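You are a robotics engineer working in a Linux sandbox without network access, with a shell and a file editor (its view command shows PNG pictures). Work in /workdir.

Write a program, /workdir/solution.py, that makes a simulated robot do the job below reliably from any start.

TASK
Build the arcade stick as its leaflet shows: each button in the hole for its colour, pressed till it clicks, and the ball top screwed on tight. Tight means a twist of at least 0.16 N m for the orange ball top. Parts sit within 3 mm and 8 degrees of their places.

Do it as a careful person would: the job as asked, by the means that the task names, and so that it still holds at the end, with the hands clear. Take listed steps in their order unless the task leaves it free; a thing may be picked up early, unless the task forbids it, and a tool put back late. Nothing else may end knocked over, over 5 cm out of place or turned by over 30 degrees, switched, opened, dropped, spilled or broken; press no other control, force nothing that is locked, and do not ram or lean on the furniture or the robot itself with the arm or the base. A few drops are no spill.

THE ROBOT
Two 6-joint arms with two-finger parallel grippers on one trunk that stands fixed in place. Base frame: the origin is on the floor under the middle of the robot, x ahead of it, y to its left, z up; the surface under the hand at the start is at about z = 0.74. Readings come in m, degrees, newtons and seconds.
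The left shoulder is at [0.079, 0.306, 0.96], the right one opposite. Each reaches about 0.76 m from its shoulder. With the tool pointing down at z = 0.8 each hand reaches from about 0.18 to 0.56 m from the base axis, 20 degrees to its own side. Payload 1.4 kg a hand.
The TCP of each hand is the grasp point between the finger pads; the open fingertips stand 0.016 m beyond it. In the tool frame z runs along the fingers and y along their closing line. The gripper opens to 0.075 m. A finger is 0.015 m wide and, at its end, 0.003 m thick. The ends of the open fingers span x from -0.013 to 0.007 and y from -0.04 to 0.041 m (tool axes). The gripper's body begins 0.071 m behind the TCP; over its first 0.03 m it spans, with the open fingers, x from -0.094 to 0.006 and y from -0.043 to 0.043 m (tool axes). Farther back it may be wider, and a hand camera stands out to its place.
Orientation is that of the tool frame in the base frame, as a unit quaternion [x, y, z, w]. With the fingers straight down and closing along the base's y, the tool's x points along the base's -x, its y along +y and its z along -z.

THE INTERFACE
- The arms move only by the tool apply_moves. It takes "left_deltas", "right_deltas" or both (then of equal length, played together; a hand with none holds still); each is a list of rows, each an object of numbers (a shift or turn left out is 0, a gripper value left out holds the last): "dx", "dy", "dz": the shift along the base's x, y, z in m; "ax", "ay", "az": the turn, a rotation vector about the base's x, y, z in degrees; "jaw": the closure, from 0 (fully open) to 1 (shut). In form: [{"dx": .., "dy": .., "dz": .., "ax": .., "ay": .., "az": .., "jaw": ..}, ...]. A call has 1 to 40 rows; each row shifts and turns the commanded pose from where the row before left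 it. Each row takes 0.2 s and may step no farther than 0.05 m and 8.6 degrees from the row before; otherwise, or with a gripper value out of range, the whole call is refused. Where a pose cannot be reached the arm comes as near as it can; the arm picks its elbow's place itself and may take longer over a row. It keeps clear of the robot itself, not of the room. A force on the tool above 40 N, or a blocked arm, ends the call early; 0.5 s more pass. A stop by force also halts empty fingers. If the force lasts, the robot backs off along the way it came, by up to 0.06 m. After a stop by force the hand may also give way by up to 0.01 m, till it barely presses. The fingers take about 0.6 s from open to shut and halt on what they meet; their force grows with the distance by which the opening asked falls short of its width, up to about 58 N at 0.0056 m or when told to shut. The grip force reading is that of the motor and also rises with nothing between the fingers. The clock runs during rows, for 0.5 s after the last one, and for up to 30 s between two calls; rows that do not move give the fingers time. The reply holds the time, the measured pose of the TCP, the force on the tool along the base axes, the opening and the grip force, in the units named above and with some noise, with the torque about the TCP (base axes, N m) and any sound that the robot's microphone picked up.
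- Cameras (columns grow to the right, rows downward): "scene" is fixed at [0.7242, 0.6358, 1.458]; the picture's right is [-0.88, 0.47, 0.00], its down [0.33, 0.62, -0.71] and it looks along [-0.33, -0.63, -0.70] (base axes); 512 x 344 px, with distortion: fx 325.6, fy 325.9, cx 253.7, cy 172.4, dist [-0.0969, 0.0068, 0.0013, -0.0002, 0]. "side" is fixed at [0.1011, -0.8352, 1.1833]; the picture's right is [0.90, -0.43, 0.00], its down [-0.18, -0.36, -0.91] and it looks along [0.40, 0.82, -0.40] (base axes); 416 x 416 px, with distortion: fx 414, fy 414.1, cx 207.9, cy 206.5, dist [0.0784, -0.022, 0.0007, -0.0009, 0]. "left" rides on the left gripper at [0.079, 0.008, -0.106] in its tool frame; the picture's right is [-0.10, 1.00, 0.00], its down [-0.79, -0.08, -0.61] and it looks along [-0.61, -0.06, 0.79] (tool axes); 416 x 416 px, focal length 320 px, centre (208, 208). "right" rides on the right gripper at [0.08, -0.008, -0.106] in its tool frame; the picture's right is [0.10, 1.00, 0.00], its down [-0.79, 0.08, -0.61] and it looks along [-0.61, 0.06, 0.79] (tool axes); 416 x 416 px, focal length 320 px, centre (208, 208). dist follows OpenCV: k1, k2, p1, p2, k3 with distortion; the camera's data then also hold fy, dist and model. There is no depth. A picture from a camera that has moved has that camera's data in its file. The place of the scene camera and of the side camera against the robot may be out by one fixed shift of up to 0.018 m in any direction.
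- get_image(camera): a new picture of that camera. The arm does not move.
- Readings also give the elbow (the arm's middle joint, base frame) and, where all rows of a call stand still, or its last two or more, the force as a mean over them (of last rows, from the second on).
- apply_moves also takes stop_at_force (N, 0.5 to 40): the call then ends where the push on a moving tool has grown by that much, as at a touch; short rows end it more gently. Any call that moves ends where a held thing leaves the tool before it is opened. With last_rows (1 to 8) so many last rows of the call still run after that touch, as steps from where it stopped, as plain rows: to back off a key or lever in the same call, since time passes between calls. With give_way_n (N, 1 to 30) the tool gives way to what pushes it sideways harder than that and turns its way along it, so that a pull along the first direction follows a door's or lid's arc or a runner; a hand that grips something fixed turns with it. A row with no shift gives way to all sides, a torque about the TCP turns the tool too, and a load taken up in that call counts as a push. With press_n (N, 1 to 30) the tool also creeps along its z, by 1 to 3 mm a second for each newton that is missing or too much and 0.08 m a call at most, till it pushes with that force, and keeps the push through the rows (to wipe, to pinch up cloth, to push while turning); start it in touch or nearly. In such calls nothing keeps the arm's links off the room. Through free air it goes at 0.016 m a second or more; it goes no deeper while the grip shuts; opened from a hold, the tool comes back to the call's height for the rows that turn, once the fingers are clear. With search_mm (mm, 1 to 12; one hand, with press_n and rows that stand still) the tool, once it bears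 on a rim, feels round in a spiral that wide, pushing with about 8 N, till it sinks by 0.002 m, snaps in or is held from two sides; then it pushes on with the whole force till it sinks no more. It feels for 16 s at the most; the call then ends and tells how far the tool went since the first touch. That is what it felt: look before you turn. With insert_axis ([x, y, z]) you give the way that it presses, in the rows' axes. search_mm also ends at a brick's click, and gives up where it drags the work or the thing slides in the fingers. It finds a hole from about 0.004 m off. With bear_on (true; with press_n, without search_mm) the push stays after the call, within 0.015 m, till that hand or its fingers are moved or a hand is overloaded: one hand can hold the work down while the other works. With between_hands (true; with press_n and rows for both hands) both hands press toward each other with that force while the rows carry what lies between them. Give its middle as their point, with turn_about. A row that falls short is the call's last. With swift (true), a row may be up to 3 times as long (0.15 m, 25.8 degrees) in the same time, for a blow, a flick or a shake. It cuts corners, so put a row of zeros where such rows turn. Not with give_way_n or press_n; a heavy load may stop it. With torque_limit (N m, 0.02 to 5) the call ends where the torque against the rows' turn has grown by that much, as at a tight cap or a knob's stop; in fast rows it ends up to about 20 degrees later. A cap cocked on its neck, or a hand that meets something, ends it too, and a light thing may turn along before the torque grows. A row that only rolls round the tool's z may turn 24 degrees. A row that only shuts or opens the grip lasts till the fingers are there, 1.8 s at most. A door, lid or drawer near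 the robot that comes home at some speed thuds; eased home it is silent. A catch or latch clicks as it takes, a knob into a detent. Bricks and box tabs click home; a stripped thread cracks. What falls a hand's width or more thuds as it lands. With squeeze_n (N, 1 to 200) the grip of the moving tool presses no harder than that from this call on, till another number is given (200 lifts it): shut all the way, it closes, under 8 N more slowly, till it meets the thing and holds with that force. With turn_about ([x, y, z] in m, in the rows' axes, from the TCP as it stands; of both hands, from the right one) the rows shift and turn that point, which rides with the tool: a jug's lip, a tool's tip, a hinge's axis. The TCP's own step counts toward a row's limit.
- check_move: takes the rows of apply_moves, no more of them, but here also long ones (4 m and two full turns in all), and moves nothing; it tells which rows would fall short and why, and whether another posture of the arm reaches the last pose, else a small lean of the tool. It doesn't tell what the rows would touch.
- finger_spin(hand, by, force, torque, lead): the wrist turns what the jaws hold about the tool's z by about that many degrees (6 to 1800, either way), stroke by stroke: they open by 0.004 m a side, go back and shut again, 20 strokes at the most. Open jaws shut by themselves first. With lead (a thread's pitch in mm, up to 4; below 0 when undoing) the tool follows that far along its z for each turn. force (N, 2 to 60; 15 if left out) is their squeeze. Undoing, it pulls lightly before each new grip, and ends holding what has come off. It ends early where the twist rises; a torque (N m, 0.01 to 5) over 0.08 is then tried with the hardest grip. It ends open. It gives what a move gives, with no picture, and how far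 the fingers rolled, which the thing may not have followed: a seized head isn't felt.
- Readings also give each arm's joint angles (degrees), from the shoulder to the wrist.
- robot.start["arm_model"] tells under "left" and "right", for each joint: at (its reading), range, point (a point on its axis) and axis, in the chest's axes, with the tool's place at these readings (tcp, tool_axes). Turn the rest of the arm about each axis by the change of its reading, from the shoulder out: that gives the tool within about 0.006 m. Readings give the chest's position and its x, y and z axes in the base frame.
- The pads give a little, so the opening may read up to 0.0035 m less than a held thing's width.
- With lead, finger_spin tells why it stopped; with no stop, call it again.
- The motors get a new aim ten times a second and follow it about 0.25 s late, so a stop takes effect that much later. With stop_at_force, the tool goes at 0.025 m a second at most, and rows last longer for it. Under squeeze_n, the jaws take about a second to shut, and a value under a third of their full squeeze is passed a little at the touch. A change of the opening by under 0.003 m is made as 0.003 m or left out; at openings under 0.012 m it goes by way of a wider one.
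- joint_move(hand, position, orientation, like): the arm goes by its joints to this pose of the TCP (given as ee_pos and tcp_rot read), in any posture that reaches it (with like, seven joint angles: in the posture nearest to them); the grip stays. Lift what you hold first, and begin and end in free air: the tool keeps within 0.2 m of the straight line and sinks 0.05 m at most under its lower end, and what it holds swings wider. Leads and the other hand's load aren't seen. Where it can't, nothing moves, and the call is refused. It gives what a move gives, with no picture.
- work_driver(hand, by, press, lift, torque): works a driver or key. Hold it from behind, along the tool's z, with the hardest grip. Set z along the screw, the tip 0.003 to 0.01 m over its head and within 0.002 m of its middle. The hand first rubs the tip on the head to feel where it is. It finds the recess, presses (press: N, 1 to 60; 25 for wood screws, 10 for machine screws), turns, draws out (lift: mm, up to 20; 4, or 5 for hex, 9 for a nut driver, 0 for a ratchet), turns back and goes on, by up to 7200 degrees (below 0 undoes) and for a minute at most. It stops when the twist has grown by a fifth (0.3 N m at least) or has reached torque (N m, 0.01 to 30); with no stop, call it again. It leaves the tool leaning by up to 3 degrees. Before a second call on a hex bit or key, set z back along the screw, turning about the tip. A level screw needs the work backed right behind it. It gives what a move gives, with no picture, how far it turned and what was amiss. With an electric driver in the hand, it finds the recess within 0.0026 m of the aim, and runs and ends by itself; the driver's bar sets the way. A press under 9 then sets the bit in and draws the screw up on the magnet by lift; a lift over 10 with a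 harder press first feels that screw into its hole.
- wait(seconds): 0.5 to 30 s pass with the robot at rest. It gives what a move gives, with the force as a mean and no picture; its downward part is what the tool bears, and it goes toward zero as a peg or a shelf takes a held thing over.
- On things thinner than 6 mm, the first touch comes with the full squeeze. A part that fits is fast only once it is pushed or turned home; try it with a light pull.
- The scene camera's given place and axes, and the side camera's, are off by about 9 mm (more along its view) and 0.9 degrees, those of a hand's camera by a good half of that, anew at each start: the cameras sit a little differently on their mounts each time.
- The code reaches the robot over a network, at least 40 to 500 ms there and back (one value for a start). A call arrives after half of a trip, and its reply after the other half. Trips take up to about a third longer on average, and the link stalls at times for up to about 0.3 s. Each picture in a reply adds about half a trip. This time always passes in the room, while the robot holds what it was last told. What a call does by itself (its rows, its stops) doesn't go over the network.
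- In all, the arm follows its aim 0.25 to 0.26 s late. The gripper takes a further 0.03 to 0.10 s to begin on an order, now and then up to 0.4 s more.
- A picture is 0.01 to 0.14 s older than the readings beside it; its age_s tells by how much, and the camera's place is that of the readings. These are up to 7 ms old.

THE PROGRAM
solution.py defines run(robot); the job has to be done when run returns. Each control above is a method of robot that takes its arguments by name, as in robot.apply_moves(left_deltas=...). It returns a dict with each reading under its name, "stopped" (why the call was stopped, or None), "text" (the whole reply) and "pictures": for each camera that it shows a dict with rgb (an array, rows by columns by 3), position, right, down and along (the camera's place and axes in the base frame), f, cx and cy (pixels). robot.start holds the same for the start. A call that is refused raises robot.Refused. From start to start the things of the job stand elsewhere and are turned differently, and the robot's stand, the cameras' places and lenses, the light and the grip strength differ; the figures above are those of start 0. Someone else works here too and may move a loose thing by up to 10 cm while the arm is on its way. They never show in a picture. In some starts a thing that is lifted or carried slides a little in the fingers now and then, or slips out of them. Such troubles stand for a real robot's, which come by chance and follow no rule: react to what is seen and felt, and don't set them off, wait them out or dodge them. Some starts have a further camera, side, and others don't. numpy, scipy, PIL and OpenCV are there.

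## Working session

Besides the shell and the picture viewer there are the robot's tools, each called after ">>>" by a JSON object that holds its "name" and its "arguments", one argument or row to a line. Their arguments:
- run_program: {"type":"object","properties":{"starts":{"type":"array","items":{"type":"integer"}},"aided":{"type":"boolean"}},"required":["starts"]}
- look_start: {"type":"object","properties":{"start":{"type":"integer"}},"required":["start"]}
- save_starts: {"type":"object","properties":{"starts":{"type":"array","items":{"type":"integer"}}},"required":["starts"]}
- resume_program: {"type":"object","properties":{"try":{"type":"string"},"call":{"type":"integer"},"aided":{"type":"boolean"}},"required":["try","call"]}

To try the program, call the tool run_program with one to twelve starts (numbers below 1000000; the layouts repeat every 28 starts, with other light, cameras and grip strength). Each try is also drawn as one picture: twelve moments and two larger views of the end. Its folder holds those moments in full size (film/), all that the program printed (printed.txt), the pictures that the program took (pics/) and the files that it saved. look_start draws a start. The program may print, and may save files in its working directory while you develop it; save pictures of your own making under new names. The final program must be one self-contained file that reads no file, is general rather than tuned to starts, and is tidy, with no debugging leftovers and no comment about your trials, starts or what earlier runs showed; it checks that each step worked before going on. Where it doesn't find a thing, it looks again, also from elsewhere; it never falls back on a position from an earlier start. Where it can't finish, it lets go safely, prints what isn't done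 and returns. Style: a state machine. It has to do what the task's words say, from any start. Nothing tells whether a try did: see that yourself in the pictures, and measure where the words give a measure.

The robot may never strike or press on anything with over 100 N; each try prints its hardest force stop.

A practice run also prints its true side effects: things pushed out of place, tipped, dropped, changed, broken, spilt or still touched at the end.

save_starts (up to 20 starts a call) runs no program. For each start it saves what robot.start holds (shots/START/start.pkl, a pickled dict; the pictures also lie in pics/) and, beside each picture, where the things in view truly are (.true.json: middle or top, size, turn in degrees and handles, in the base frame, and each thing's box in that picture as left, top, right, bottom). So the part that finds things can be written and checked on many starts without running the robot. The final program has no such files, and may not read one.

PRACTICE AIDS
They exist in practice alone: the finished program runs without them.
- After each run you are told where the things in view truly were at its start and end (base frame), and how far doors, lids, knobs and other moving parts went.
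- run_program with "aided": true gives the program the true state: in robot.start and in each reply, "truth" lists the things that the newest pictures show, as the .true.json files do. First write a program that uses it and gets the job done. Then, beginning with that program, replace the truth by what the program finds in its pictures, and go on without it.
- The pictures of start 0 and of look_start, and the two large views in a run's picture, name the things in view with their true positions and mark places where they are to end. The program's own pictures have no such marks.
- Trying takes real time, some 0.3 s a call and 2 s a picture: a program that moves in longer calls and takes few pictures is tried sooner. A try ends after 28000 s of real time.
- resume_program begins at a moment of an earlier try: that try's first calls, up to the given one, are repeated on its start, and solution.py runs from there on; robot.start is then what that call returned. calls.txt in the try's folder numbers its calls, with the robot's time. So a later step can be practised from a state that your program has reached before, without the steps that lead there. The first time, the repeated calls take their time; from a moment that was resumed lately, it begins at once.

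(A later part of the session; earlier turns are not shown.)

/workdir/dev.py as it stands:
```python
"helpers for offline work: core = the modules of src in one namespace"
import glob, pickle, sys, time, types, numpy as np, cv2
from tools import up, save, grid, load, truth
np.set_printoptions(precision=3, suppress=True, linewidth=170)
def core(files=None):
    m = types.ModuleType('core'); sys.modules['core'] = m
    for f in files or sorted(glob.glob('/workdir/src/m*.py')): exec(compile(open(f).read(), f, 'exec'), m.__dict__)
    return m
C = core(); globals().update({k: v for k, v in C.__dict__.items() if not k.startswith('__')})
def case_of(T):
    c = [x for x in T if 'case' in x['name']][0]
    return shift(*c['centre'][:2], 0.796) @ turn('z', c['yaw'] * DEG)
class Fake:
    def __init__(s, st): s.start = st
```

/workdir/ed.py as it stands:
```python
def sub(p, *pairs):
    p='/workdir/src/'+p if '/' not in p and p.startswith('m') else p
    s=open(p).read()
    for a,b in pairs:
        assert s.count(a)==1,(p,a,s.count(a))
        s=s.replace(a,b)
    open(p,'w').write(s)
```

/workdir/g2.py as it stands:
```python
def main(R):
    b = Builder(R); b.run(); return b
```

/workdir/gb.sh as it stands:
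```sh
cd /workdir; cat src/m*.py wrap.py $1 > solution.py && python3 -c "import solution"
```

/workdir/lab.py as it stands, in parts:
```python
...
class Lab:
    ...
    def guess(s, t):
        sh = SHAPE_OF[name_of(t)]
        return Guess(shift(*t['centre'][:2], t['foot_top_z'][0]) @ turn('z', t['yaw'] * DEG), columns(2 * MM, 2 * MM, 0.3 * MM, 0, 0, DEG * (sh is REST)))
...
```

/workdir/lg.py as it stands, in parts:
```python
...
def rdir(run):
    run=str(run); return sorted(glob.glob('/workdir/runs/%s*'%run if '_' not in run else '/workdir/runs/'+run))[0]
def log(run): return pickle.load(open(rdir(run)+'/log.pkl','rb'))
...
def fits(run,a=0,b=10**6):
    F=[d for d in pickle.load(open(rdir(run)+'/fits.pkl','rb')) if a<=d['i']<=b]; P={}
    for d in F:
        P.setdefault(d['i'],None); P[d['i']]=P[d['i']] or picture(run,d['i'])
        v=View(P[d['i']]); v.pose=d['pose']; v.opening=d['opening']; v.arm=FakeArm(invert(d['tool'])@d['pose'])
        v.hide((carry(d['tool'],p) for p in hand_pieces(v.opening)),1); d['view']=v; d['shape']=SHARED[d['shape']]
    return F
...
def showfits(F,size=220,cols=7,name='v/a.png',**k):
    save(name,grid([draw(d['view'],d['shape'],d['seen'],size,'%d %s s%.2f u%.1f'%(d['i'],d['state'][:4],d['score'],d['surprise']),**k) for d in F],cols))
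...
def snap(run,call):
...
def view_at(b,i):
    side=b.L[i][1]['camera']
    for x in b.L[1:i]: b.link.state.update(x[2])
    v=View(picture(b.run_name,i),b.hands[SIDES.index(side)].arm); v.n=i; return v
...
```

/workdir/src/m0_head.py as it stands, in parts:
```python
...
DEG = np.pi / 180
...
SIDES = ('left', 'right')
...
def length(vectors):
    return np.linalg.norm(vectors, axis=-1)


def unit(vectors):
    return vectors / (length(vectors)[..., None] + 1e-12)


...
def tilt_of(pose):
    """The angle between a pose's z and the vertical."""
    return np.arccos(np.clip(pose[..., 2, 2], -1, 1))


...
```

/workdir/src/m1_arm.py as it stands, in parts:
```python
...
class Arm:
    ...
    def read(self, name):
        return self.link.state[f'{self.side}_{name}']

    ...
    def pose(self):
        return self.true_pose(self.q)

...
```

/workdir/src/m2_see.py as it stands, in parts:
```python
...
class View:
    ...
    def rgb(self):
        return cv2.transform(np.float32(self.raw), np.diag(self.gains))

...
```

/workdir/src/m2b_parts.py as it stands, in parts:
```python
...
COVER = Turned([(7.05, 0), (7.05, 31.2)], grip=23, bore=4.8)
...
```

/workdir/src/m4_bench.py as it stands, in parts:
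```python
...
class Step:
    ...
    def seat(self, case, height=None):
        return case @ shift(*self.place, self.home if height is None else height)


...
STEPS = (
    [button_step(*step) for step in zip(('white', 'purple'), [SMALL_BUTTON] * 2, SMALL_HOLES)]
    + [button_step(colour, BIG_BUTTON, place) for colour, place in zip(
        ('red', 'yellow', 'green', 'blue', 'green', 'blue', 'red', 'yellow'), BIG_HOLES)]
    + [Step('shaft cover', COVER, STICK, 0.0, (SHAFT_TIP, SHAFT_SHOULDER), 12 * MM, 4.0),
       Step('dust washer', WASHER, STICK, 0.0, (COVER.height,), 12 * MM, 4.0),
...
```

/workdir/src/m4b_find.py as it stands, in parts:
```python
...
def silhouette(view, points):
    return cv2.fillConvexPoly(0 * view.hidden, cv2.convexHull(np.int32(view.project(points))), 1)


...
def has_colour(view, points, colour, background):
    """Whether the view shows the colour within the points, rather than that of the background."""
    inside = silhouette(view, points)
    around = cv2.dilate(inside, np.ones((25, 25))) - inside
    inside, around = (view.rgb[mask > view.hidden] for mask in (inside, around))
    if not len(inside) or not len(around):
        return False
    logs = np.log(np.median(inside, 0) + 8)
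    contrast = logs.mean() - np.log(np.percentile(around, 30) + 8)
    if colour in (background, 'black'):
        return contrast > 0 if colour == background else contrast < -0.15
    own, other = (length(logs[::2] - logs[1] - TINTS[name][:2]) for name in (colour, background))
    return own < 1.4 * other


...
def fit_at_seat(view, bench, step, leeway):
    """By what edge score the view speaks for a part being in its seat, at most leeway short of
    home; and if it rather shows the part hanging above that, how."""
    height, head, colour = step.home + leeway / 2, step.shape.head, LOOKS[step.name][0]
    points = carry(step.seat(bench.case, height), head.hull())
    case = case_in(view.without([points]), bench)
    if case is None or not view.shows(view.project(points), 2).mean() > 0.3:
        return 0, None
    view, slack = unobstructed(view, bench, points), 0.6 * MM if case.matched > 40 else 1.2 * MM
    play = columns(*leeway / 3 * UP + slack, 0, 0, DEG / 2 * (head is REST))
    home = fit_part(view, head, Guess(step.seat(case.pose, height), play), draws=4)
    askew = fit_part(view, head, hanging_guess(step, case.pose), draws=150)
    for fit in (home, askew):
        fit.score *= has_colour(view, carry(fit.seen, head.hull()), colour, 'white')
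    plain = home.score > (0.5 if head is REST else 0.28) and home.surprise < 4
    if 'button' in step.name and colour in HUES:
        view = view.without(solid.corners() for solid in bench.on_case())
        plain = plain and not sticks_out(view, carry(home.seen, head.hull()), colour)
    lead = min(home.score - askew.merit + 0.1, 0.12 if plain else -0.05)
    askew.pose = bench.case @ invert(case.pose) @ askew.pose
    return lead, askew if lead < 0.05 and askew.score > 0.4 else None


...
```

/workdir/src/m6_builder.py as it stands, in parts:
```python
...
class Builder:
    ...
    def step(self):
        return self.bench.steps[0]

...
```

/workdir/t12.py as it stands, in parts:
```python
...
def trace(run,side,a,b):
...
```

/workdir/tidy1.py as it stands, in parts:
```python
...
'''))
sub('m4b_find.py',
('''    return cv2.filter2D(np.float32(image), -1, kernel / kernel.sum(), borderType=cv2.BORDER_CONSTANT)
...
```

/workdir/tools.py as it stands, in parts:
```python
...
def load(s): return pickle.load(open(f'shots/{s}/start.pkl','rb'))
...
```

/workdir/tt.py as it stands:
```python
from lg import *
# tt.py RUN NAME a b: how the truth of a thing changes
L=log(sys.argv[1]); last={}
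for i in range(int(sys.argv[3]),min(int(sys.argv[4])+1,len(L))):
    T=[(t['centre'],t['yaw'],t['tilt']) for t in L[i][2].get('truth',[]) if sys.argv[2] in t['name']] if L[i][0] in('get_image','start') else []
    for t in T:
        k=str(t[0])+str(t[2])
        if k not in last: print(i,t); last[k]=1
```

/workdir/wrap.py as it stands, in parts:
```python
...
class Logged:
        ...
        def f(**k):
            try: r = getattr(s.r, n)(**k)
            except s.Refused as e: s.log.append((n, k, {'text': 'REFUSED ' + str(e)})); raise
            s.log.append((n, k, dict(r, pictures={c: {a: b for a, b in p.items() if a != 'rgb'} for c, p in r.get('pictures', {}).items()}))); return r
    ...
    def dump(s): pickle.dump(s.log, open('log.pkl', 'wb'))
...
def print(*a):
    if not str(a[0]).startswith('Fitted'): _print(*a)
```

```bash
cd /workdir && sed -n 176,270p src/m2b_parts.py; cat src/m4_bench.py
```

```text
def seen_edges(view, shape, pose):
    """The part's edges that the view shows: points on the part, pixels, normals and weights."""
    points, tangents, weights = shape.edges(carry(invert(pose), view.eye[None])[0])
    places = carry(pose, points)
    pixels, normals = normals_of(view, places, tangents @ pose[:3, :3].T)
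    seen = view.shows(pixels, 2)
    if view.arm:
        local = carry(invert(view.tool), places)
        seen |= ((abs(local[:, 1]) < view.opening / 2 + 2 * MM) & view.shows(pixels, 2, BY_THING)
                 & (pixels[:, 1] < 0.8 * view.size[1]))
    return points[seen], pixels[seen], normals[seen], weights[seen]


def doubled(normals):
    return np.c_[normals[:, 0] ** 2 - normals[:, 1] ** 2, 2 * normals[:, 0] * normals[:, 1]]


def edge_score(view, shape, pose):
    """How well (up to 1) the picture bears out the part's edges."""
    _, pixels, normals, weights = seen_edges(view, shape, pose)
    if len(pixels) < 8:
        return 0.0
    field = sample(edge_field(view), pixels[None], cv2.INTER_LINEAR)[0]
    return float((field * doubled(normals)).sum(1) @ weights / (weights.sum() + 3))


def lock_on_part(view, shape, guess, draws):
    """Tries poses of a part within the guess; returns those whose edges best meet the picture's."""
    origin, doubt = guess.pose[:3, 3], guess.doubt
    along = unit(origin - view.eye)
    across = doubt[:3] - np.outer(along, along @ doubt[:3])
    spread = np.linalg.norm(across, 2) * view.focal[0] / length(origin - view.eye)
    slide = int(np.clip(3 * spread, 2, 45))
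    field = np.pad(edge_field(view), [(slide, slide)] * 2 + [(0, 0)])
    windows = np.lib.stride_tricks.sliding_window_view(field, (2 * slide + 1,) * 2, (0, 1))
    offsets = np.arange(-slide, slide + 1)
    far = 0.008 * (offsets[:, None] ** 2 + offsets ** 2) / max(spread, 1) ** 2
    steps = np.random.default_rng(0).normal(size=(draws, doubt.shape[1])) * 1.2
    steps[0] = 0
    results = []
    for step, pose in zip(steps, displaced(guess.pose, steps @ doubt.T)):
        pose[:3, 3] = origin + along * ((pose[:3, 3] - origin) @ along)
        points, tangents, weights = shape.edges(carry(invert(pose), view.eye[None])[0])
        pixels, normals = normals_of(view, carry(pose, points), tangents @ pose[:3, :3].T)
        inside = view.frames(pixels, 0)
        if inside.sum() < 8:
            continue
        u, v = np.rint(pixels[inside]).astype(int).T
        pattern = doubled(normals[inside]) * weights[inside, None] / (weights[inside].sum() + 3)
        score = np.einsum('nkij,nk->ij', windows[v, u], pattern.astype(np.float32))
        score = score - far - 0.002 * (step ** 2).sum()
        row, column = np.unravel_index(score.argmax(), score.shape)
        middle = pixels[inside].mean(0)
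        old, new = view.rays([middle, middle + [column - slide, row - slide]])
        reach = length(carry(pose, points[inside]) - view.eye).mean()
        results.append((score.max(), shift(*(new - old) * reach) @ pose))
    return best_of(results, min(1 + draws // 15, 3))


def edge_finder(shape):
    def find_edges(view, pose, reach):
        points, pixels, normals, _ = seen_edges(view, shape, pose)
        if not len(points):
            return Edges(points, pixels, normals, 0)
        offsets = np.arange(-reach - 1.5, reach + 1.51, 0.5)
        values = profiles(view.rgb, pixels, normals, offsets)
        steps = length(values[:, 4:] - values[:, :-4])
        offsets = offsets[2:-2]
        summit = (steps >= np.roll(steps, 1, 1)) & (steps >= np.roll(steps, -1, 1))
        summit[:, [0, -1]] = False
        best = (steps * summit * np.exp(-0.7 * (offsets / reach) ** 2)).argmax(1)
        _, offset = peaks(steps * (abs(offsets - offsets[best, None]) < 0.6), offsets)
        found = pixels + offset[:, None] * normals
        field = sample(edge_field(view), found[None], cv2.INTER_LINEAR)[0]
        good = summit.any(1) & ((field * doubled(normals)).sum(1) > 0.25)
        return Edges(points[good], found[good], normals[good], len(good))
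    return find_edges


def fit_part(view, shape, guess, draws=30, blur=np.zeros((6, 0))):
    """The pose of a part that is expected within the guess, with its edge score.

    The columns of blur are steps by which the camera's own pose makes the part seem off. Besides,
    a part's distance is told by its size, which glare and softness make look a little off.
    """
    farther = (guess.pose[:3, 3] - view.eye) * 0.35 * MM / max(shape.width, shape.height)
    blur = Guess(guess.pose, np.r_[farther, 0, 0, 0][:, None]).widened(blur).doubt
    starts = lock_on_part(view, shape, guess.widened(blur), draws) or [guess.pose]
    fits = [fit_model([view], guess, edge_finder(shape), (2.5, 2, 1.5, 1.5), start, blur)
            for start in starts]
    for fit in fits:
        fit.score = edge_score(view, shape, fit.seen)
    return max(fits, key=lambda fit: fit.merit)


# ---------------------------------------------------------------------------------------------
# The job, and what is known about the things on the table

@dataclass
class Step:
    """A step of the leaflet. Heights are those of the part's foot above the case's top."""
    name: str
    shape: Shape
    place: np.ndarray
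    home: float
    rims: tuple            # the heights at which the part has to slip into or over something
    release: float         # the height at which it is let go
    care: float            # how much a leaning tool is to be avoided
    leeway: float = 0.0    # how far it stays short of home till it is pressed or screwed

    def seat(self, case, height=None):
        return case @ shift(*self.place, self.home if height is None else height)


def button_step(colour, shape, place):
    return Step(f'{colour} button', shape, place, -21 * MM, (0.0,), -10 * MM, 1.0, MM)


SHAFT_TIP, SHAFT_SHOULDER = 42 * MM, 32 * MM
STEPS = (
    [button_step(*step) for step in zip(('white', 'purple'), [SMALL_BUTTON] * 2, SMALL_HOLES)]
    + [button_step(colour, BIG_BUTTON, place) for colour, place in zip(
        ('red', 'yellow', 'green', 'blue', 'green', 'blue', 'red', 'yellow'), BIG_HOLES)]
    + [Step('shaft cover', COVER, STICK, 0.0, (SHAFT_TIP, SHAFT_SHOULDER), 12 * MM, 4.0),
       Step('dust washer', WASHER, STICK, 0.0, (COVER.height,), 12 * MM, 4.0),
       Step('ball top', BALL, STICK, SHAFT_SHOULDER, (SHAFT_TIP,), 36 * MM, 4.0, 5 * MM),
       Step('palm rest', REST, PEGS.mean(0), 0.0, (6 * MM,), 0.0, 2.0)])
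SHAPES = {step.name: step.shape for step in STEPS}


@dataclass(eq=False)
class Part:
    name: str
    shape: Shape
    guess: Guess
    studied: bool = False      # whether it has been looked at from close by where it lies

    @property
    def place(self):
        return carry(self.guess.pose, self.shape.middle[None])[0]


ARM_BASES = np.array([(0.06, 0.3), (0.06, -0.3)])
PLATFORM = block(np.eye(4), (-0.11, -0.43, 0.80), (0.168, 0.43, 0.877))
ROBOT_BODY = ([PLATFORM, drum(shift(-0.08), 0.05, 0.87, 1.6)]
              + [drum(shift(*base), 0.068, 0.87, 1.0) for base in ARM_BASES])


class Bench:
    """The case, the parts fitted to it, the loose parts and whatever else is in the way."""

    def __init__(self):
        self.case, self.fitted, self.loose = None, [], []
        self.terrain = self.rack = None       # the rack is the washer's pose on its rails

    @property
    def steps(self):
        """The steps that are still to do."""
        return STEPS[len(self.fitted):]

    def missing(self):
        """The names of the parts that are needed and whose places are not known."""
        needed = Counter(step.name for step in self.steps)
        return list((needed - Counter(part.name for part in self.loose)).elements())

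    def with_case(self, case):
        other = copy.copy(self)
        other.case = case
        return other

    def on_case(self):
        """Solids of what stands on the case."""
        solids = [drum(self.case @ shift(*STICK), 4.5 * MM, 0, SHAFT_TIP)]
        solids += [drum(self.case @ shift(*peg), 4 * MM, 0, 8 * MM) for peg in PEGS]
        return solids + [solid for step in self.fitted
                         for solid in step.shape.solids(step.seat(self.case))]

    def case_solid(self):
        return block(self.case, np.r_[-CASE_HALF, -CASE_HEIGHT], np.r_[CASE_HALF, 0])

    def things(self, without=None):
        """Solids of the things of the job."""
        solids = [solid for part in self.loose if part is not without
                  for solid in part.shape.solids(part.guess.pose)]
        return solids if self.case is None else solids + [self.case_solid()] + self.on_case()

    def solids(self, without=None):
        return self.things(without) + ROBOT_BODY + [self.terrain] * (self.terrain is not None)
```

```bash
cd /workdir && export OMP_NUM_THREADS=1 && grep -E "^(38[0-9]|39[0-9]|40[0-2]) " runs/048_start169/trace.txt | head -30; cat > t114.py <<'E'
from lg import *
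import re, multiprocessing as mp
def one(run):
    out=[]; T=open(rdir(run)+'/trace.txt').read().split('\n'); name=None
    for l in T:
        if '===' in l: name=l.split('=== ')[1].strip()
        m=re.match(r'(\d+)-(\d+) inspect',l)
        if m and name and name.startswith(sys.argv[1]):
            a,b_=int(m[1]),int(m[2]); b=snap(run,a); row=[]
            if b.step.name!=sys.argv[1]: continue
            for i in range(a+1,b_+1):
                if b.L[i][0]=='get_image':
                    v=view_at(b,i); lead,ask=fit_at_seat(v,b.bench,b.step,b.step.leeway)
                    el=np.arcsin(unit(v.eye-b.step.seat(b.bench.case)[:3,3])[2])/DEG
                    row.append('%d:%.2f(e%.0f)'%(i,lead,el))
            out.append('%s %s %s'%(run,' '.join(row),'SETBACK' if 'SETBACK' in l else ''))
    return out
if __name__=='__main__':
    runs=[os.path.basename(r) for r in sorted(glob.glob('runs/04[4568]_*')) if os.path.exists(r+'/snaps.pkl')]
    for o in mp.Pool(2).imap(one,runs):
        for x in o: print(x,flush=True)
E
python3 t114.py 'shaft cover'
```

```text
381    colour black True [ 0.15 -0.08] -0.35
381    colour black False [ 0.12 -0.12] 0.07
383    colour black True [ 0.05 -0.05] -0.47
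383    colour black True [ 0.03 -0.14] -0.46
385    colour black False [ 0.05 -0.03] -0.01
385    colour black False [ 0.05 -0.04] 0.02
387    colour black False [-0.01 -0.02] 0.07
387    colour black False [-0.02 -0.02] 0.09
395    colour black True [0.09 0.05] -0.41
395    colour black True [-0.01 -0.05] -0.40
397    colour black False [-0.02 -0.03] 0.18
397    colour black False [-0.   -0.02] 0.27
400    colour black True [ 0.21 -0.11] -0.96
400    colour black True [ 0.17 -0.13] -0.88
044_start105 354:0.12(e69) 
044_start141 416:-0.03(e66) 418:0.11(e55) 420:0.11(e30) 
044_start142 376:0.11(e51) 
044_start143 393:-0.05(e72) 395:0.11(e47) 397:0.11(e26) 
044_start144 372:0.10(e72) 376:0.10(e67) 378:0.07(e26) 
044_start145 389:0.09(e62) 
044_start146 392:0.12(e62) 
044_start147 426:-0.05(e67) 428:0.10(e55) 430:0.10(e69) 
044_start149 411:-0.05(e73) 413:0.11(e48) 415:0.11(e36) 
044_start150 368:0.10(e52) 
044_start158 428:-0.05(e68) 430:0.09(e47) 432:0.11(e31) 
045_start151 367:0.11(e51) 
045_start152 401:0.11(e66) 
045_start153 466:0.10(e61) 
045_start154 403:0.11(e61) 
045_start155 386:0.11(e68) 
045_start157 405:0.11(e67) 
045_start159 422:0.11(e44) 
045_start160 390:-0.05(e71) 392:0.11(e46) 394:0.10(e77) 
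045_start162 388:0.11(e61) 
045_start163 419:0.00(e68) 421:0.11(e57) 
046_start164 513:0.11(e43) 
046_start165 427:0.11(e58) 
046_start166 399:-0.05(e71) 401:0.12(e49) 403:0.11(e23) 
046_start172 373:0.10(e71) 
046_start175 427:0.12(e69) 
046_start177 401:-0.05(e72) 403:0.11(e43) 405:0.10(e32) 
046_start181 523:0.10(e68) 
046_start184 392:-0.05(e68) 394:0.11(e55) 396:-0.05(e85) 398:0.10(e76) 
046_start187 401:0.11(e44) 
046_start189 405:0.11(e69) 
048_start168 385:0.11(e41) 
048_start169 381:-0.05(e68) 383:0.12(e52) 385:-0.05(e83) 387:-0.05(e81) SETBACK
048_start169 436:0.10(e67) 
048_start176 419:0.12(e44) 
048_start182 396:0.10(e62) 
048_start185 438:0.11(e65) 
048_start190 434:0.11(e65) 
048_start192 399:0.11(e44) 
048_start193 417:0.11(e58) 
048_start195 393:0.10(e70) 
048_start206 362:0.10(e49) 
048_start209 489:0.08(e68) 
```

```bash
cd /workdir && export OMP_NUM_THREADS=1 && cat > t115.py <<'E'
from lg import *
import re, multiprocessing as mp
def one(run):
    out=[]; T=open(rdir(run)+'/trace.txt').read().split('\n')
    for l in T:
        m=re.match(r'(\d+)-(\d+) inspect',l)
        if m:
            a,b_=int(m[1]),int(m[2]); b=snap(run,a); first=True
            for i in range(a+1,b_+1):
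                if b.L[i][0]=='get_image':
                    v=view_at(b,i); lead,ask=fit_at_seat(v,b.bench,b.step,b.step.leeway)
                    el=np.arcsin(unit(v.eye-b.step.seat(b.bench.case)[:3,3])[2])/DEG
                    out.append((run,i,b.step.name,first,el,lead,'SETBACK' in l)); first=False
    return out
if __name__=='__main__':
    runs=[os.path.basename(r) for r in sorted(glob.glob('runs/04[568]_*')) if os.path.exists(r+'/snaps.pkl')]
    R=sum(mp.Pool(2).map(one,runs,1),[]); pickle.dump(R,open('t115.pkl','wb'))
    for kind in ('white','purple','red','yellow','green','blue','shaft','dust','ball','palm'):
        row=[]
        for lo,hi in ((0,35),(35,50),(50,65),(65,75),(75,91)):
            x=[r[5] for r in R if r[2].startswith(kind) and lo<=r[4]<hi and not r[6]]
            row.append('n%3d m%5.2f neg%3d'%(len(x),np.mean(x) if x else 0,sum(v<0 for v in x)))
        print(kind.ljust(7),' | '.join(row))
    print([(r[0],r[1],r[2],round(r[4]),round(r[5],2)) for r in R if r[6]])
E
time python3 t115.py
```

```text
white   n  2 m 0.05 neg  0 | n 21 m 0.10 neg  1 | n  1 m 0.04 neg  0 | n 17 m 0.11 neg  0 | n  0 m 0.00 neg  0
purple  n  2 m 0.12 neg  0 | n 19 m 0.07 neg  2 | n 12 m 0.09 neg  1 | n 21 m 0.09 neg  0 | n  0 m 0.00 neg  0
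red     n  1 m 0.12 neg  0 | n 15 m 0.10 neg  0 | n 29 m 0.09 neg  0 | n 32 m 0.11 neg  0 | n  0 m 0.00 neg  0
yellow  n  2 m 0.12 neg  0 | n 14 m 0.12 neg  0 | n 21 m 0.11 neg  0 | n 24 m 0.12 neg  0 | n  3 m 0.11 neg  0
green   n  2 m 0.12 neg  0 | n 16 m 0.09 neg  1 | n 30 m 0.07 neg  0 | n 37 m 0.11 neg  0 | n  0 m 0.00 neg  0
blue    n  5 m 0.04 neg  2 | n 22 m 0.08 neg  2 | n 25 m 0.09 neg  1 | n 33 m 0.11 neg  0 | n  0 m 0.00 neg  0
shaft   n  2 m 0.10 neg  0 | n 10 m 0.11 neg  0 | n 11 m 0.11 neg  0 | n 15 m 0.06 neg  4 | n  3 m 0.05 neg  1
dust    n  5 m 0.11 neg  0 | n 12 m 0.11 neg  0 | n  5 m 0.11 neg  0 | n  8 m 0.11 neg  0 | n  1 m 0.11 neg  0
ball    n  0 m 0.00 neg  0 | n  8 m 0.11 neg  0 | n  8 m 0.10 neg  0 | n 13 m 0.10 neg  0 | n  1 m 0.10 neg  0
palm    n  3 m 0.10 neg  0 | n 14 m 0.07 neg  2 | n 16 m 0.09 neg  1 | n  9 m 0.08 neg  2 | n  0 m 0.00 neg  0
[('046_start164', 212, 'purple button', 29, -0.05), ('046_start164', 216, 'purple button', 46, -0.05), ('046_start164', 218, 'purple button', 38, np.float64(-0.16)), ('046_start164', 220, 'purple button', 44, np.float64(-0.17)), ('048_start169', 381, 'shaft cover', 68, -0.05), ('048_start169', 383, 'shaft cover', 52, 0.12), ('048_start169', 385, 'shaft cover', 83, -0.05), ('048_start169', 387, 'shaft cover', 81, -0.05)]
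real	1m45.930s
user	3m27.821s
sys	0m0.982s
```

```bash
cd /workdir && export OMP_NUM_THREADS=1 && python3 - <<'E'
from ed import sub
sub('m4b_find.py', ("""    lead = min(home.score - askew.merit + 0.1, 0.12 if plain else -0.05)
""", """    blends = head is COVER and unit(view.eye - points[0])[2] > 0.9      # its top is as grey as the case
    lead = min(home.score - askew.merit + 0.1, 0.12 if plain else 0 if blends else -0.05)
""".replace("      # its top is as grey as the case","      # from above, it looks grey")))
E
python3 lint.py; python3 lg.py calls 048_start209 122 131 | cut -c1-200; python3 tt.py 048_start209 white 100 165 | cut -c1-200 | head -20; python3 lg.py pics 048_start209 116 130
```

```text
unused globals {'button_step', 'run', '_'}
unused attrs set()
unused methods set()
long [] trailing [] lines 2798 blank3 0
122 get_image
123 r 33 d [ 27.  -74.   61.8] jaw 0.47 p [333.4 -24.7 878. ] F [0.5, 0.5, 0.2] Tz 0.03 w 39.6
124 get_image
125 r 13 d [  0.1   0.  -30.1]  p [334.7 -24.  852.7] F [-0.5, 0.1, 0.4] Tz 0.0 w 39.6
126 get_image
127 r 10 d [ -1.4  -0.7 -22.7]  p [332.5 -25.4 829.4] F [0.3, 0.6, -0.1] Tz -0.02 w 39.6
128 get_image
129 r 1 d [-0.1  0.   2.3]  p [332.4 -25.3 829.6] F [-1.4, 0.5, -0.2] Tz 0.01 w 39.6
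130 r 1 d [0. 0. 0.] jaw 1.00 p [332.4 -25.4 829.6] F [0.3, 0.3, 0.1] Tz -0.01 w 0.0
131 r 1 d [-0.1  0.   0.2]  p [332.4 -25.4 829.6] F [0.1, 0.4, 0.2] Tz -0.02 w 0.0
100 ([0.633, 0.125, 0.755], -90.0, 0)
100 ([0.308, -0.362, 0.756], -108.0, 0)
114 ([0.354, -0.062, 0.812], -79.0, 0)
```

View /workdir/v/a.png

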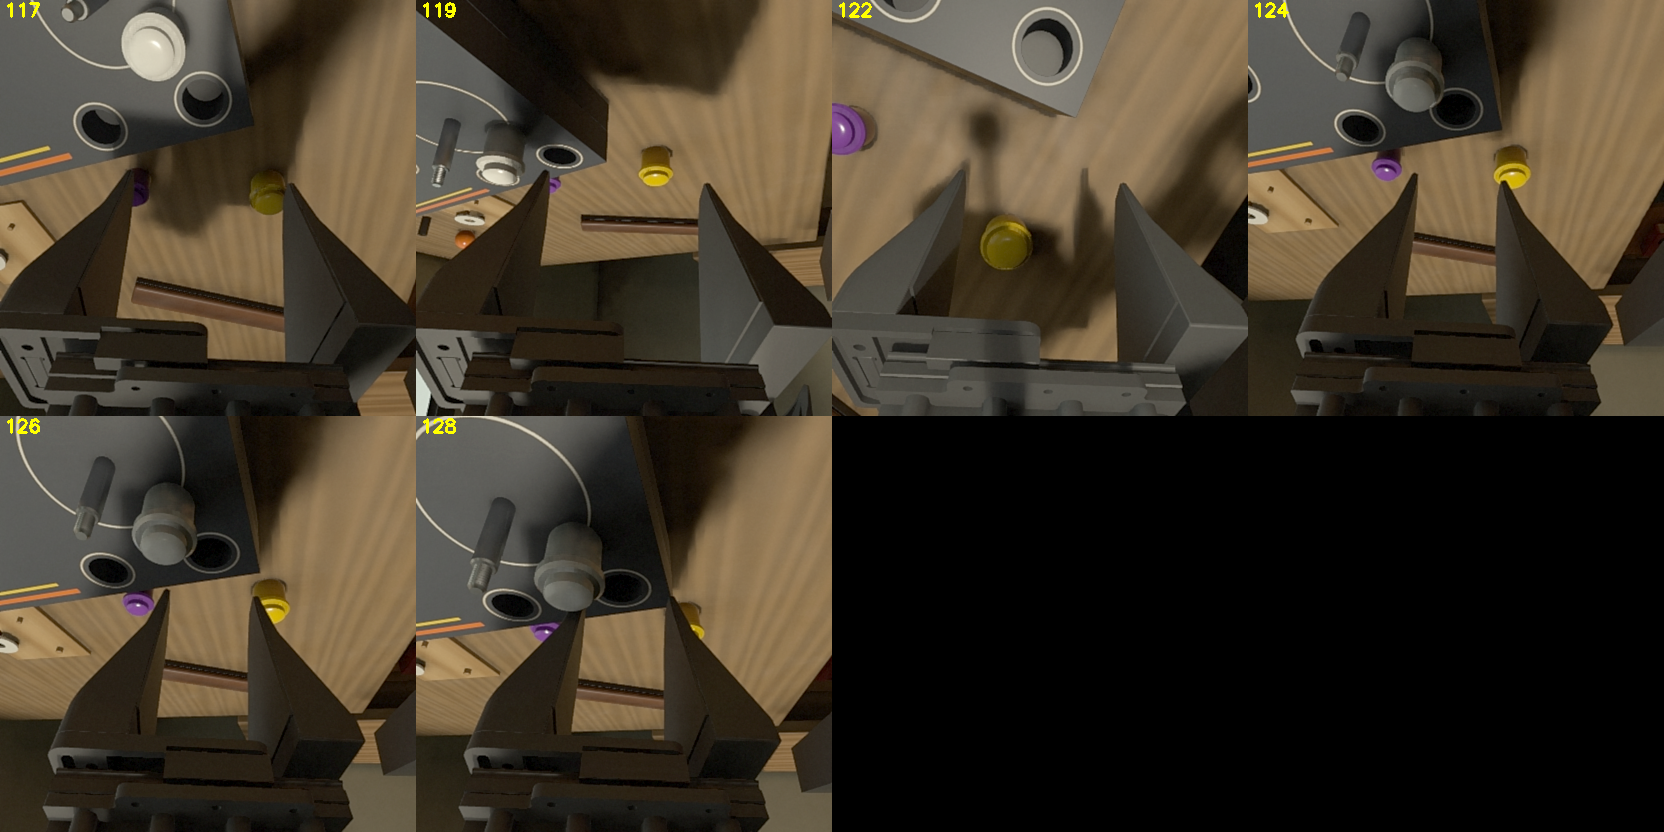

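```bash
cd /workdir && export OMP_NUM_THREADS=1 && cat > t116.py <<'E'
from lg import *
run='048_start209'
S=pickle.load(open(rdir(run)+'/snaps.pkl','rb')); print([k for k in S if k[0]!='terrain' and 100<k[0]<170])
b=snap(run,122); p=b.part
for p in b.bench.loose:
    if 'white' in p.name: print(p.name,p.guess.pose[:3,3].round(4),tilt_of(p.guess.pose)/DEG,p.guess.score,p.studied)
print(b.bench.case[:3,3], b.step.seat(b.bench.case)[:3,3], b.focus)
F=fits(run,114,123)
for d in F: print(d['i'],d['state'],d['guess'][0][:3,3].round(3),round(tilt_of(d['guess'][0])/DEG),d['fit'][:3,3].round(3),round(d['score'],2),round(d['surprise'],1))
showfits(F[:28])
E
python3 t116.py
```

```text
[(107, 'bring'), (108, 'recover'), (122, 'choose'), (122, 'plan'), (130, 'recover'), (154, 'choose'), (154, 'plan'), (163, 'bring')]
white button [ 0.344 -0.02   0.789] 26.086842572831763 0.803488873971029 True
[ 0.472 -0.092  0.796] [ 0.343 -0.023  0.775] [ 0.341 -0.029  0.809]
115 search [ 0.343 -0.023  0.776] 0 [ 0.342 -0.024  0.776] 0.59 2.0
115 search [ 0.343 -0.023  0.791] 0 [ 0.345 -0.024  0.779] 0.65 3.4
117 search [ 0.343 -0.022  0.776] 0 [ 0.342 -0.023  0.776] 0.69 2.9
117 search [ 0.343 -0.022  0.792] 0 [ 0.344 -0.019  0.789] 0.8 1.3
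119 search [ 0.343 -0.023  0.776] 0 [ 0.343 -0.023  0.775] 0.46 1.0
119 search [ 0.343 -0.023  0.791] 0 [ 0.347 -0.021  0.777] 0.52 3.8
122 search [ 0.342 -0.021  0.776] 1 [ 0.342 -0.02   0.779] 0.79 3.4
122 search [ 0.342 -0.022  0.791] 1 [ 0.341 -0.023  0.794] 0.89 1.1
```

View /workdir/v/a.png

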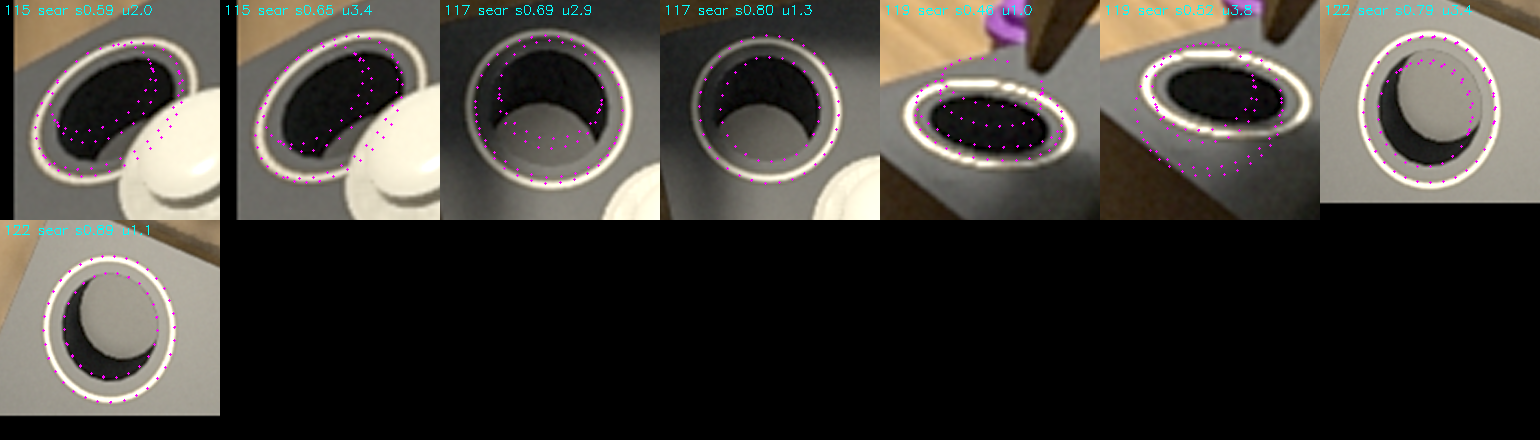

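```bash
cd /workdir && grep -E "^(11[4-9]|12[0-2]|13[7-9]|14[0-6]) +colour" runs/048_start209/trace.txt; cat > t117.py <<'E'
import glob,re,numpy as np
from collections import defaultdict
D=defaultdict(list)
for f in sorted(glob.glob('runs/04[4568]_*/trace.txt')):
    pend=[]; name=''
    for l in open(f):
        m=re.match(r'(\d+) +colour (\w+) (\w+) \[.*\] (\S+)',l)
        if m: pend.append((int(m[1]),m[2],float(m[4]))); continue
        if '===' in l: name=l.split('=== ')[1].strip()
        m=re.match(r'(\d+)-(\d+) (\w+)',l)
        if m:
            for k,(i,c,v) in enumerate(pend):
                if c=='white' and m[3] in('inspect','search','screw') and k%2==0: D[name,m[3]].append((v,f.split('/')[1],i))
            pend=[]
for k,v in D.items(): print(k,len(v),[x[0] for x in sorted(v)][:14],'median',np.median([x[0] for x in v]))
E
python3 t117.py
```

```text
115    colour white False [ 0.05 -0.04] -0.73
115    colour white False [ 0.02 -0.02] -0.56
117    colour white True [-0.01 -0.03] 0.33
117    colour white True [ 0.01 -0.04] 0.52
119    colour white False [-0.01 -0.02] -0.08
119    colour white True [-0.01  0.02] 0.65
122    colour white False [ 0.03 -0.03] -0.04
122    colour white False [ 0.03 -0.03] -0.02
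138    colour white False [ 0.08 -0.11] -0.22
138    colour white True [ 0.02 -0.04] 0.02
140    colour white False [-0.    0.01] -1.00
140    colour white False [-0.    0.02] -0.88
142    colour white False [ 0.01 -0.04] -0.17
142    colour white False [ 0.03 -0.07] -0.04
145    colour white True [ 0.04 -0.03] 0.33
145    colour white True [ 0.02 -0.04] 0.49
('white button', 'inspect') 56 [0.29, 0.44, 0.46, 0.48, 0.48, 0.48, 0.52, 0.53, 0.55, 0.55, 0.59, 0.6, 0.6, 0.6] median 1.02
('dust washer', 'inspect') 42 [0.6, 0.84, 0.85, 0.86, 0.86, 0.86, 0.88, 0.88, 0.88, 0.9, 0.92, 0.94, 0.94, 0.94] median 1.025
('white button', 'search') 8 [-1.0, -0.73, -0.22, -0.17, -0.08, -0.04, 0.33, 0.33] median -0.125
```

```bash
cd /workdir && export OMP_NUM_THREADS=1 && cat > t118.py <<'E'
from lg import *
import re, multiprocessing as mp
REC=[]
_h=C.has_colour
def hc(view,points,colour,bg):
    inside=silhouette(view,points); around=cv2.dilate(inside,np.ones((25,25)))-inside
    i,a=(view.rgb[m>view.hidden] for m in (inside,around))
    if len(i) and len(a):
        g=np.log(i+8).mean(1); r=np.log(np.percentile(a,30)+8)
        REC.append([np.percentile(g,p)-r for p in (50,25,15,8)])
    else: REC.append([np.nan]*4)
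    return _h(view,points,colour,bg)
C.has_colour=hc
def one(run):
    out=[]; T=open(rdir(run)+'/trace.txt').read().split('\n')
    S=pickle.load(open(rdir(run)+'/snaps.pkl','rb')); k0=min(k[0] for k in S if k[1]=='choose')
    b=snap(run,k0); st=STEPS[0]; seat=st.seat(b.bench.case)[:3,3]
    def ev(i,kind):
        v=view_at(b,i); REC.clear()
        if length(v.eye-seat)>0.33: return
        lead,ask=fit_at_seat(v,b.bench,st,st.leeway)
        if REC: out.append((run,i,kind,lead,ask is not None,REC[0],REC[1],np.arcsin(unit(v.eye-seat)[2])/DEG))
    for i in range(k0-32,k0):
        if b.L[i][0]=='get_image' and b.L[i][1]['camera'] in SIDES: ev(i,'empty')
    for l in T:
        m=re.match(r'(\d+)-(\d+) inspect',l)
        if m and 'SETBACK' not in l:
            b=snap(run,int(m[1]))
            for i in range(int(m[1])+1,int(m[2])+1):
                if b.L[i][0]=='get_image': ev(i,'full')
            break
    return out
if __name__=='__main__':
    runs=[os.path.basename(r) for r in sorted(glob.glob('runs/04[4568]_*')) if os.path.exists(r+'/snaps.pkl')]
    R=sum(mp.Pool(2).map(one,runs,1),[]); pickle.dump(R,open('t118.pkl','wb'))
    for kind in ('empty','full'):
        X=[r for r in R if r[2]==kind]
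        print(kind,len(X),'lead>0',sum(r[3]>0 for r in X),'askew',sum(r[4] for r in X))
        for j in (5,6):
            A=np.array([r[j] for r in X]); print(np.nanpercentile(A,[0,2,10,50,90,98,100],axis=0).T.round(2))
E
time python3 t118.py
```

```text
empty 152 lead>0 7 askew 39
[[-1.42 -1.33 -1.23 -0.24  0.01  0.18  0.89]
 [-2.1  -1.9  -1.6  -1.42 -0.89 -0.28  0.17]
 [-2.18 -2.03 -1.75 -1.54 -1.08 -0.71 -0.04]
 [-2.25 -2.19 -1.93 -1.65 -1.19 -0.81 -0.16]]
[[-1.3  -1.09 -0.61 -0.03  0.42  0.9   1.29]
 [-2.1  -1.87 -1.52 -1.01  0.32  0.8   1.24]
 [-2.17 -1.98 -1.66 -1.22  0.25  0.61  1.21]
 [-2.24 -2.11 -1.79 -1.31  0.12  0.29  1.12]]
full 52 lead>0 52 askew 4
[[ 0.26  0.44  0.49  1.08  1.4   1.8   1.88]
 [-0.28 -0.19 -0.03  0.45  1.14  1.33  1.45]
 [-0.56 -0.51 -0.28  0.09  1.03  1.21  1.22]
 [-0.74 -0.68 -0.5  -0.18  0.81  1.03  1.09]]
[[ 0.25  0.27  0.42  1.07  1.36  1.69  1.82]
 [-0.39 -0.24 -0.15  0.62  1.12  1.31  1.44]
 [-0.66 -0.61 -0.42  0.29  0.91  1.19  1.21]
 [-0.86 -0.8  -0.65 -0.01  0.66  1.01  1.08]]
real	0m36.264s
user	1m9.911s
sys	0m0.553s
```

```bash
cd /workdir && export OMP_NUM_THREADS=1 && sed -i 's/for p in (50,25,15,8)/for p in (50,40,35,30)/' t118.py && python3 - <<'E'
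s=open('t118.py').read()
s=s.replace("""    for l in T:
        m=re.match(r'(\\d+)-(\\d+) inspect',l)
        if m and 'SETBACK' not in l:
            b=snap(run,int(m[1]))
            for i in range(int(m[1])+1,int(m[2])+1):
                if b.L[i][0]=='get_image': ev(i,'full')
            break
""","""    for l in T:
        if '===' in l: name=l.split('=== ')[1].strip()
        m=re.match(r'(\\d+)-(\\d+) inspect',l)
        if m and 'SETBACK' not in l and name in ('white button','dust washer'):
            b=snap(run,int(m[1])); st=b.step; seat=st.seat(b.bench.case)[:3,3]
            for i in range(int(m[1])+1,int(m[2])+1):
                if b.L[i][0]=='get_image': ev(i,'full' if 'white' in name else 'washer')
""").replace("('empty','full')","('empty','full','washer')")
open('t118.py','w').write(s)
E
python3 t118.py; python3 - <<'E'
import pickle
R=pickle.load(open('/workdir/t118.pkl','rb'))
for j,t in ((0,0),(0,0.2),(1,0),(2,0),(2,-0.1),(3,-0.1),(3,-0.2)):
    print(j,t,[(k,sum(r[5][j]>t for r in R if r[2]==k),sum(r[6][j]>t and r[4] for r in R if r[2]==k),sum(r[2]==k for r in R)) for k in ('empty','full','washer')])
E
```

```text
empty 152 lead>0 7 askew 39
[[-1.42 -1.33 -1.23 -0.24  0.01  0.18  0.89]
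 [-1.98 -1.75 -1.42 -0.96 -0.11 -0.01  0.37]
 [-2.03 -1.81 -1.49 -1.24 -0.29 -0.06  0.29]
 [-2.08 -1.84 -1.55 -1.36 -0.67 -0.13  0.23]]
[[-1.3  -1.09 -0.61 -0.03  0.42  0.9   1.29]
 [-1.92 -1.52 -1.31 -0.25  0.38  0.88  1.27]
 [-2.03 -1.65 -1.38 -0.62  0.35  0.87  1.26]
 [-2.05 -1.79 -1.46 -0.79  0.34  0.84  1.25]]
full 52 lead>0 52 askew 4
[[ 0.26  0.44  0.49  1.08  1.4   1.8   1.88]
 [ 0.12  0.25  0.31  0.88  1.32  1.68  1.69]
 [ 0.05  0.14  0.2   0.71  1.24  1.52  1.6 ]
 [-0.1   0.    0.1   0.58  1.19  1.39  1.53]]
[[ 0.25  0.27  0.42  1.07  1.36  1.69  1.82]
 [ 0.07  0.08  0.23  1.01  1.26  1.44  1.7 ]
 [-0.08 -0.03  0.14  0.94  1.22  1.4   1.62]
 [-0.24 -0.12 -0.01  0.84  1.18  1.36  1.53]]
washer 42 lead>0 42 askew 0
[[0.6  0.8  0.86 1.02 1.56 1.75 1.86]
 [0.53 0.7  0.76 0.93 1.34 1.51 1.58]
 [0.43 0.63 0.71 0.89 1.26 1.41 1.5 ]
 [0.31 0.57 0.68 0.88 1.2  1.31 1.42]]
[[0.51 0.78 0.86 1.02 1.56 1.75 1.86]
 [0.35 0.66 0.76 0.93 1.34 1.52 1.58]
 [0.23 0.6  0.71 0.89 1.26 1.41 1.5 ]
 [0.12 0.53 0.68 0.88 1.2  1.31 1.42]]
0 0 [('empty', np.int64(18), np.int64(39), 152), ('full', np.int64(52), 4, 52), ('washer', np.int64(42), 0, 42)]
0 0.2 [('empty', np.int64(3), np.int64(29), 152), ('full', np.int64(52), 4, 52), ('washer', np.int64(42), 0, 42)]
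1 0 [('empty', np.int64(3), np.int64(29), 152), ('full', np.int64(52), 4, 52), ('washer', np.int64(42), 0, 42)]
2 0 [('empty', np.int64(1), np.int64(27), 152), ('full', np.int64(52), np.int64(4), 52), ('washer', np.int64(42), 0, 42)]
2 -0.1 [('empty', np.int64(4), np.int64(29), 152), ('full', np.int64(52), 4, 52), ('washer', np.int64(42), 0, 42)]
3 -0.1 [('empty', np.int64(2), np.int64(26), 152), ('full', np.int64(51), np.int64(4), 52), ('washer', np.int64(42), 0, 42)]
3 -0.2 [('empty', np.int64(5), np.int64(27), 152), ('full', np.int64(52), np.int64(4), 52), ('washer', np.int64(42), 0, 42)]
```

```bash
cd /workdir && python3 - <<'E'
from ed import sub
sub('m4b_find.py', ("return contrast > 0 if colour == background", "return contrast > 0.2 if colour == background"))
E
python3 lint.py; sh gb.sh g2.py; rm -rf old/src_ctx14a; cp -r src old/src_ctx14a
```

```text
unused globals {'run', '_', 'button_step'}
unused attrs set()
unused methods set()
long [] trailing [] lines 2798 blank3 0
```

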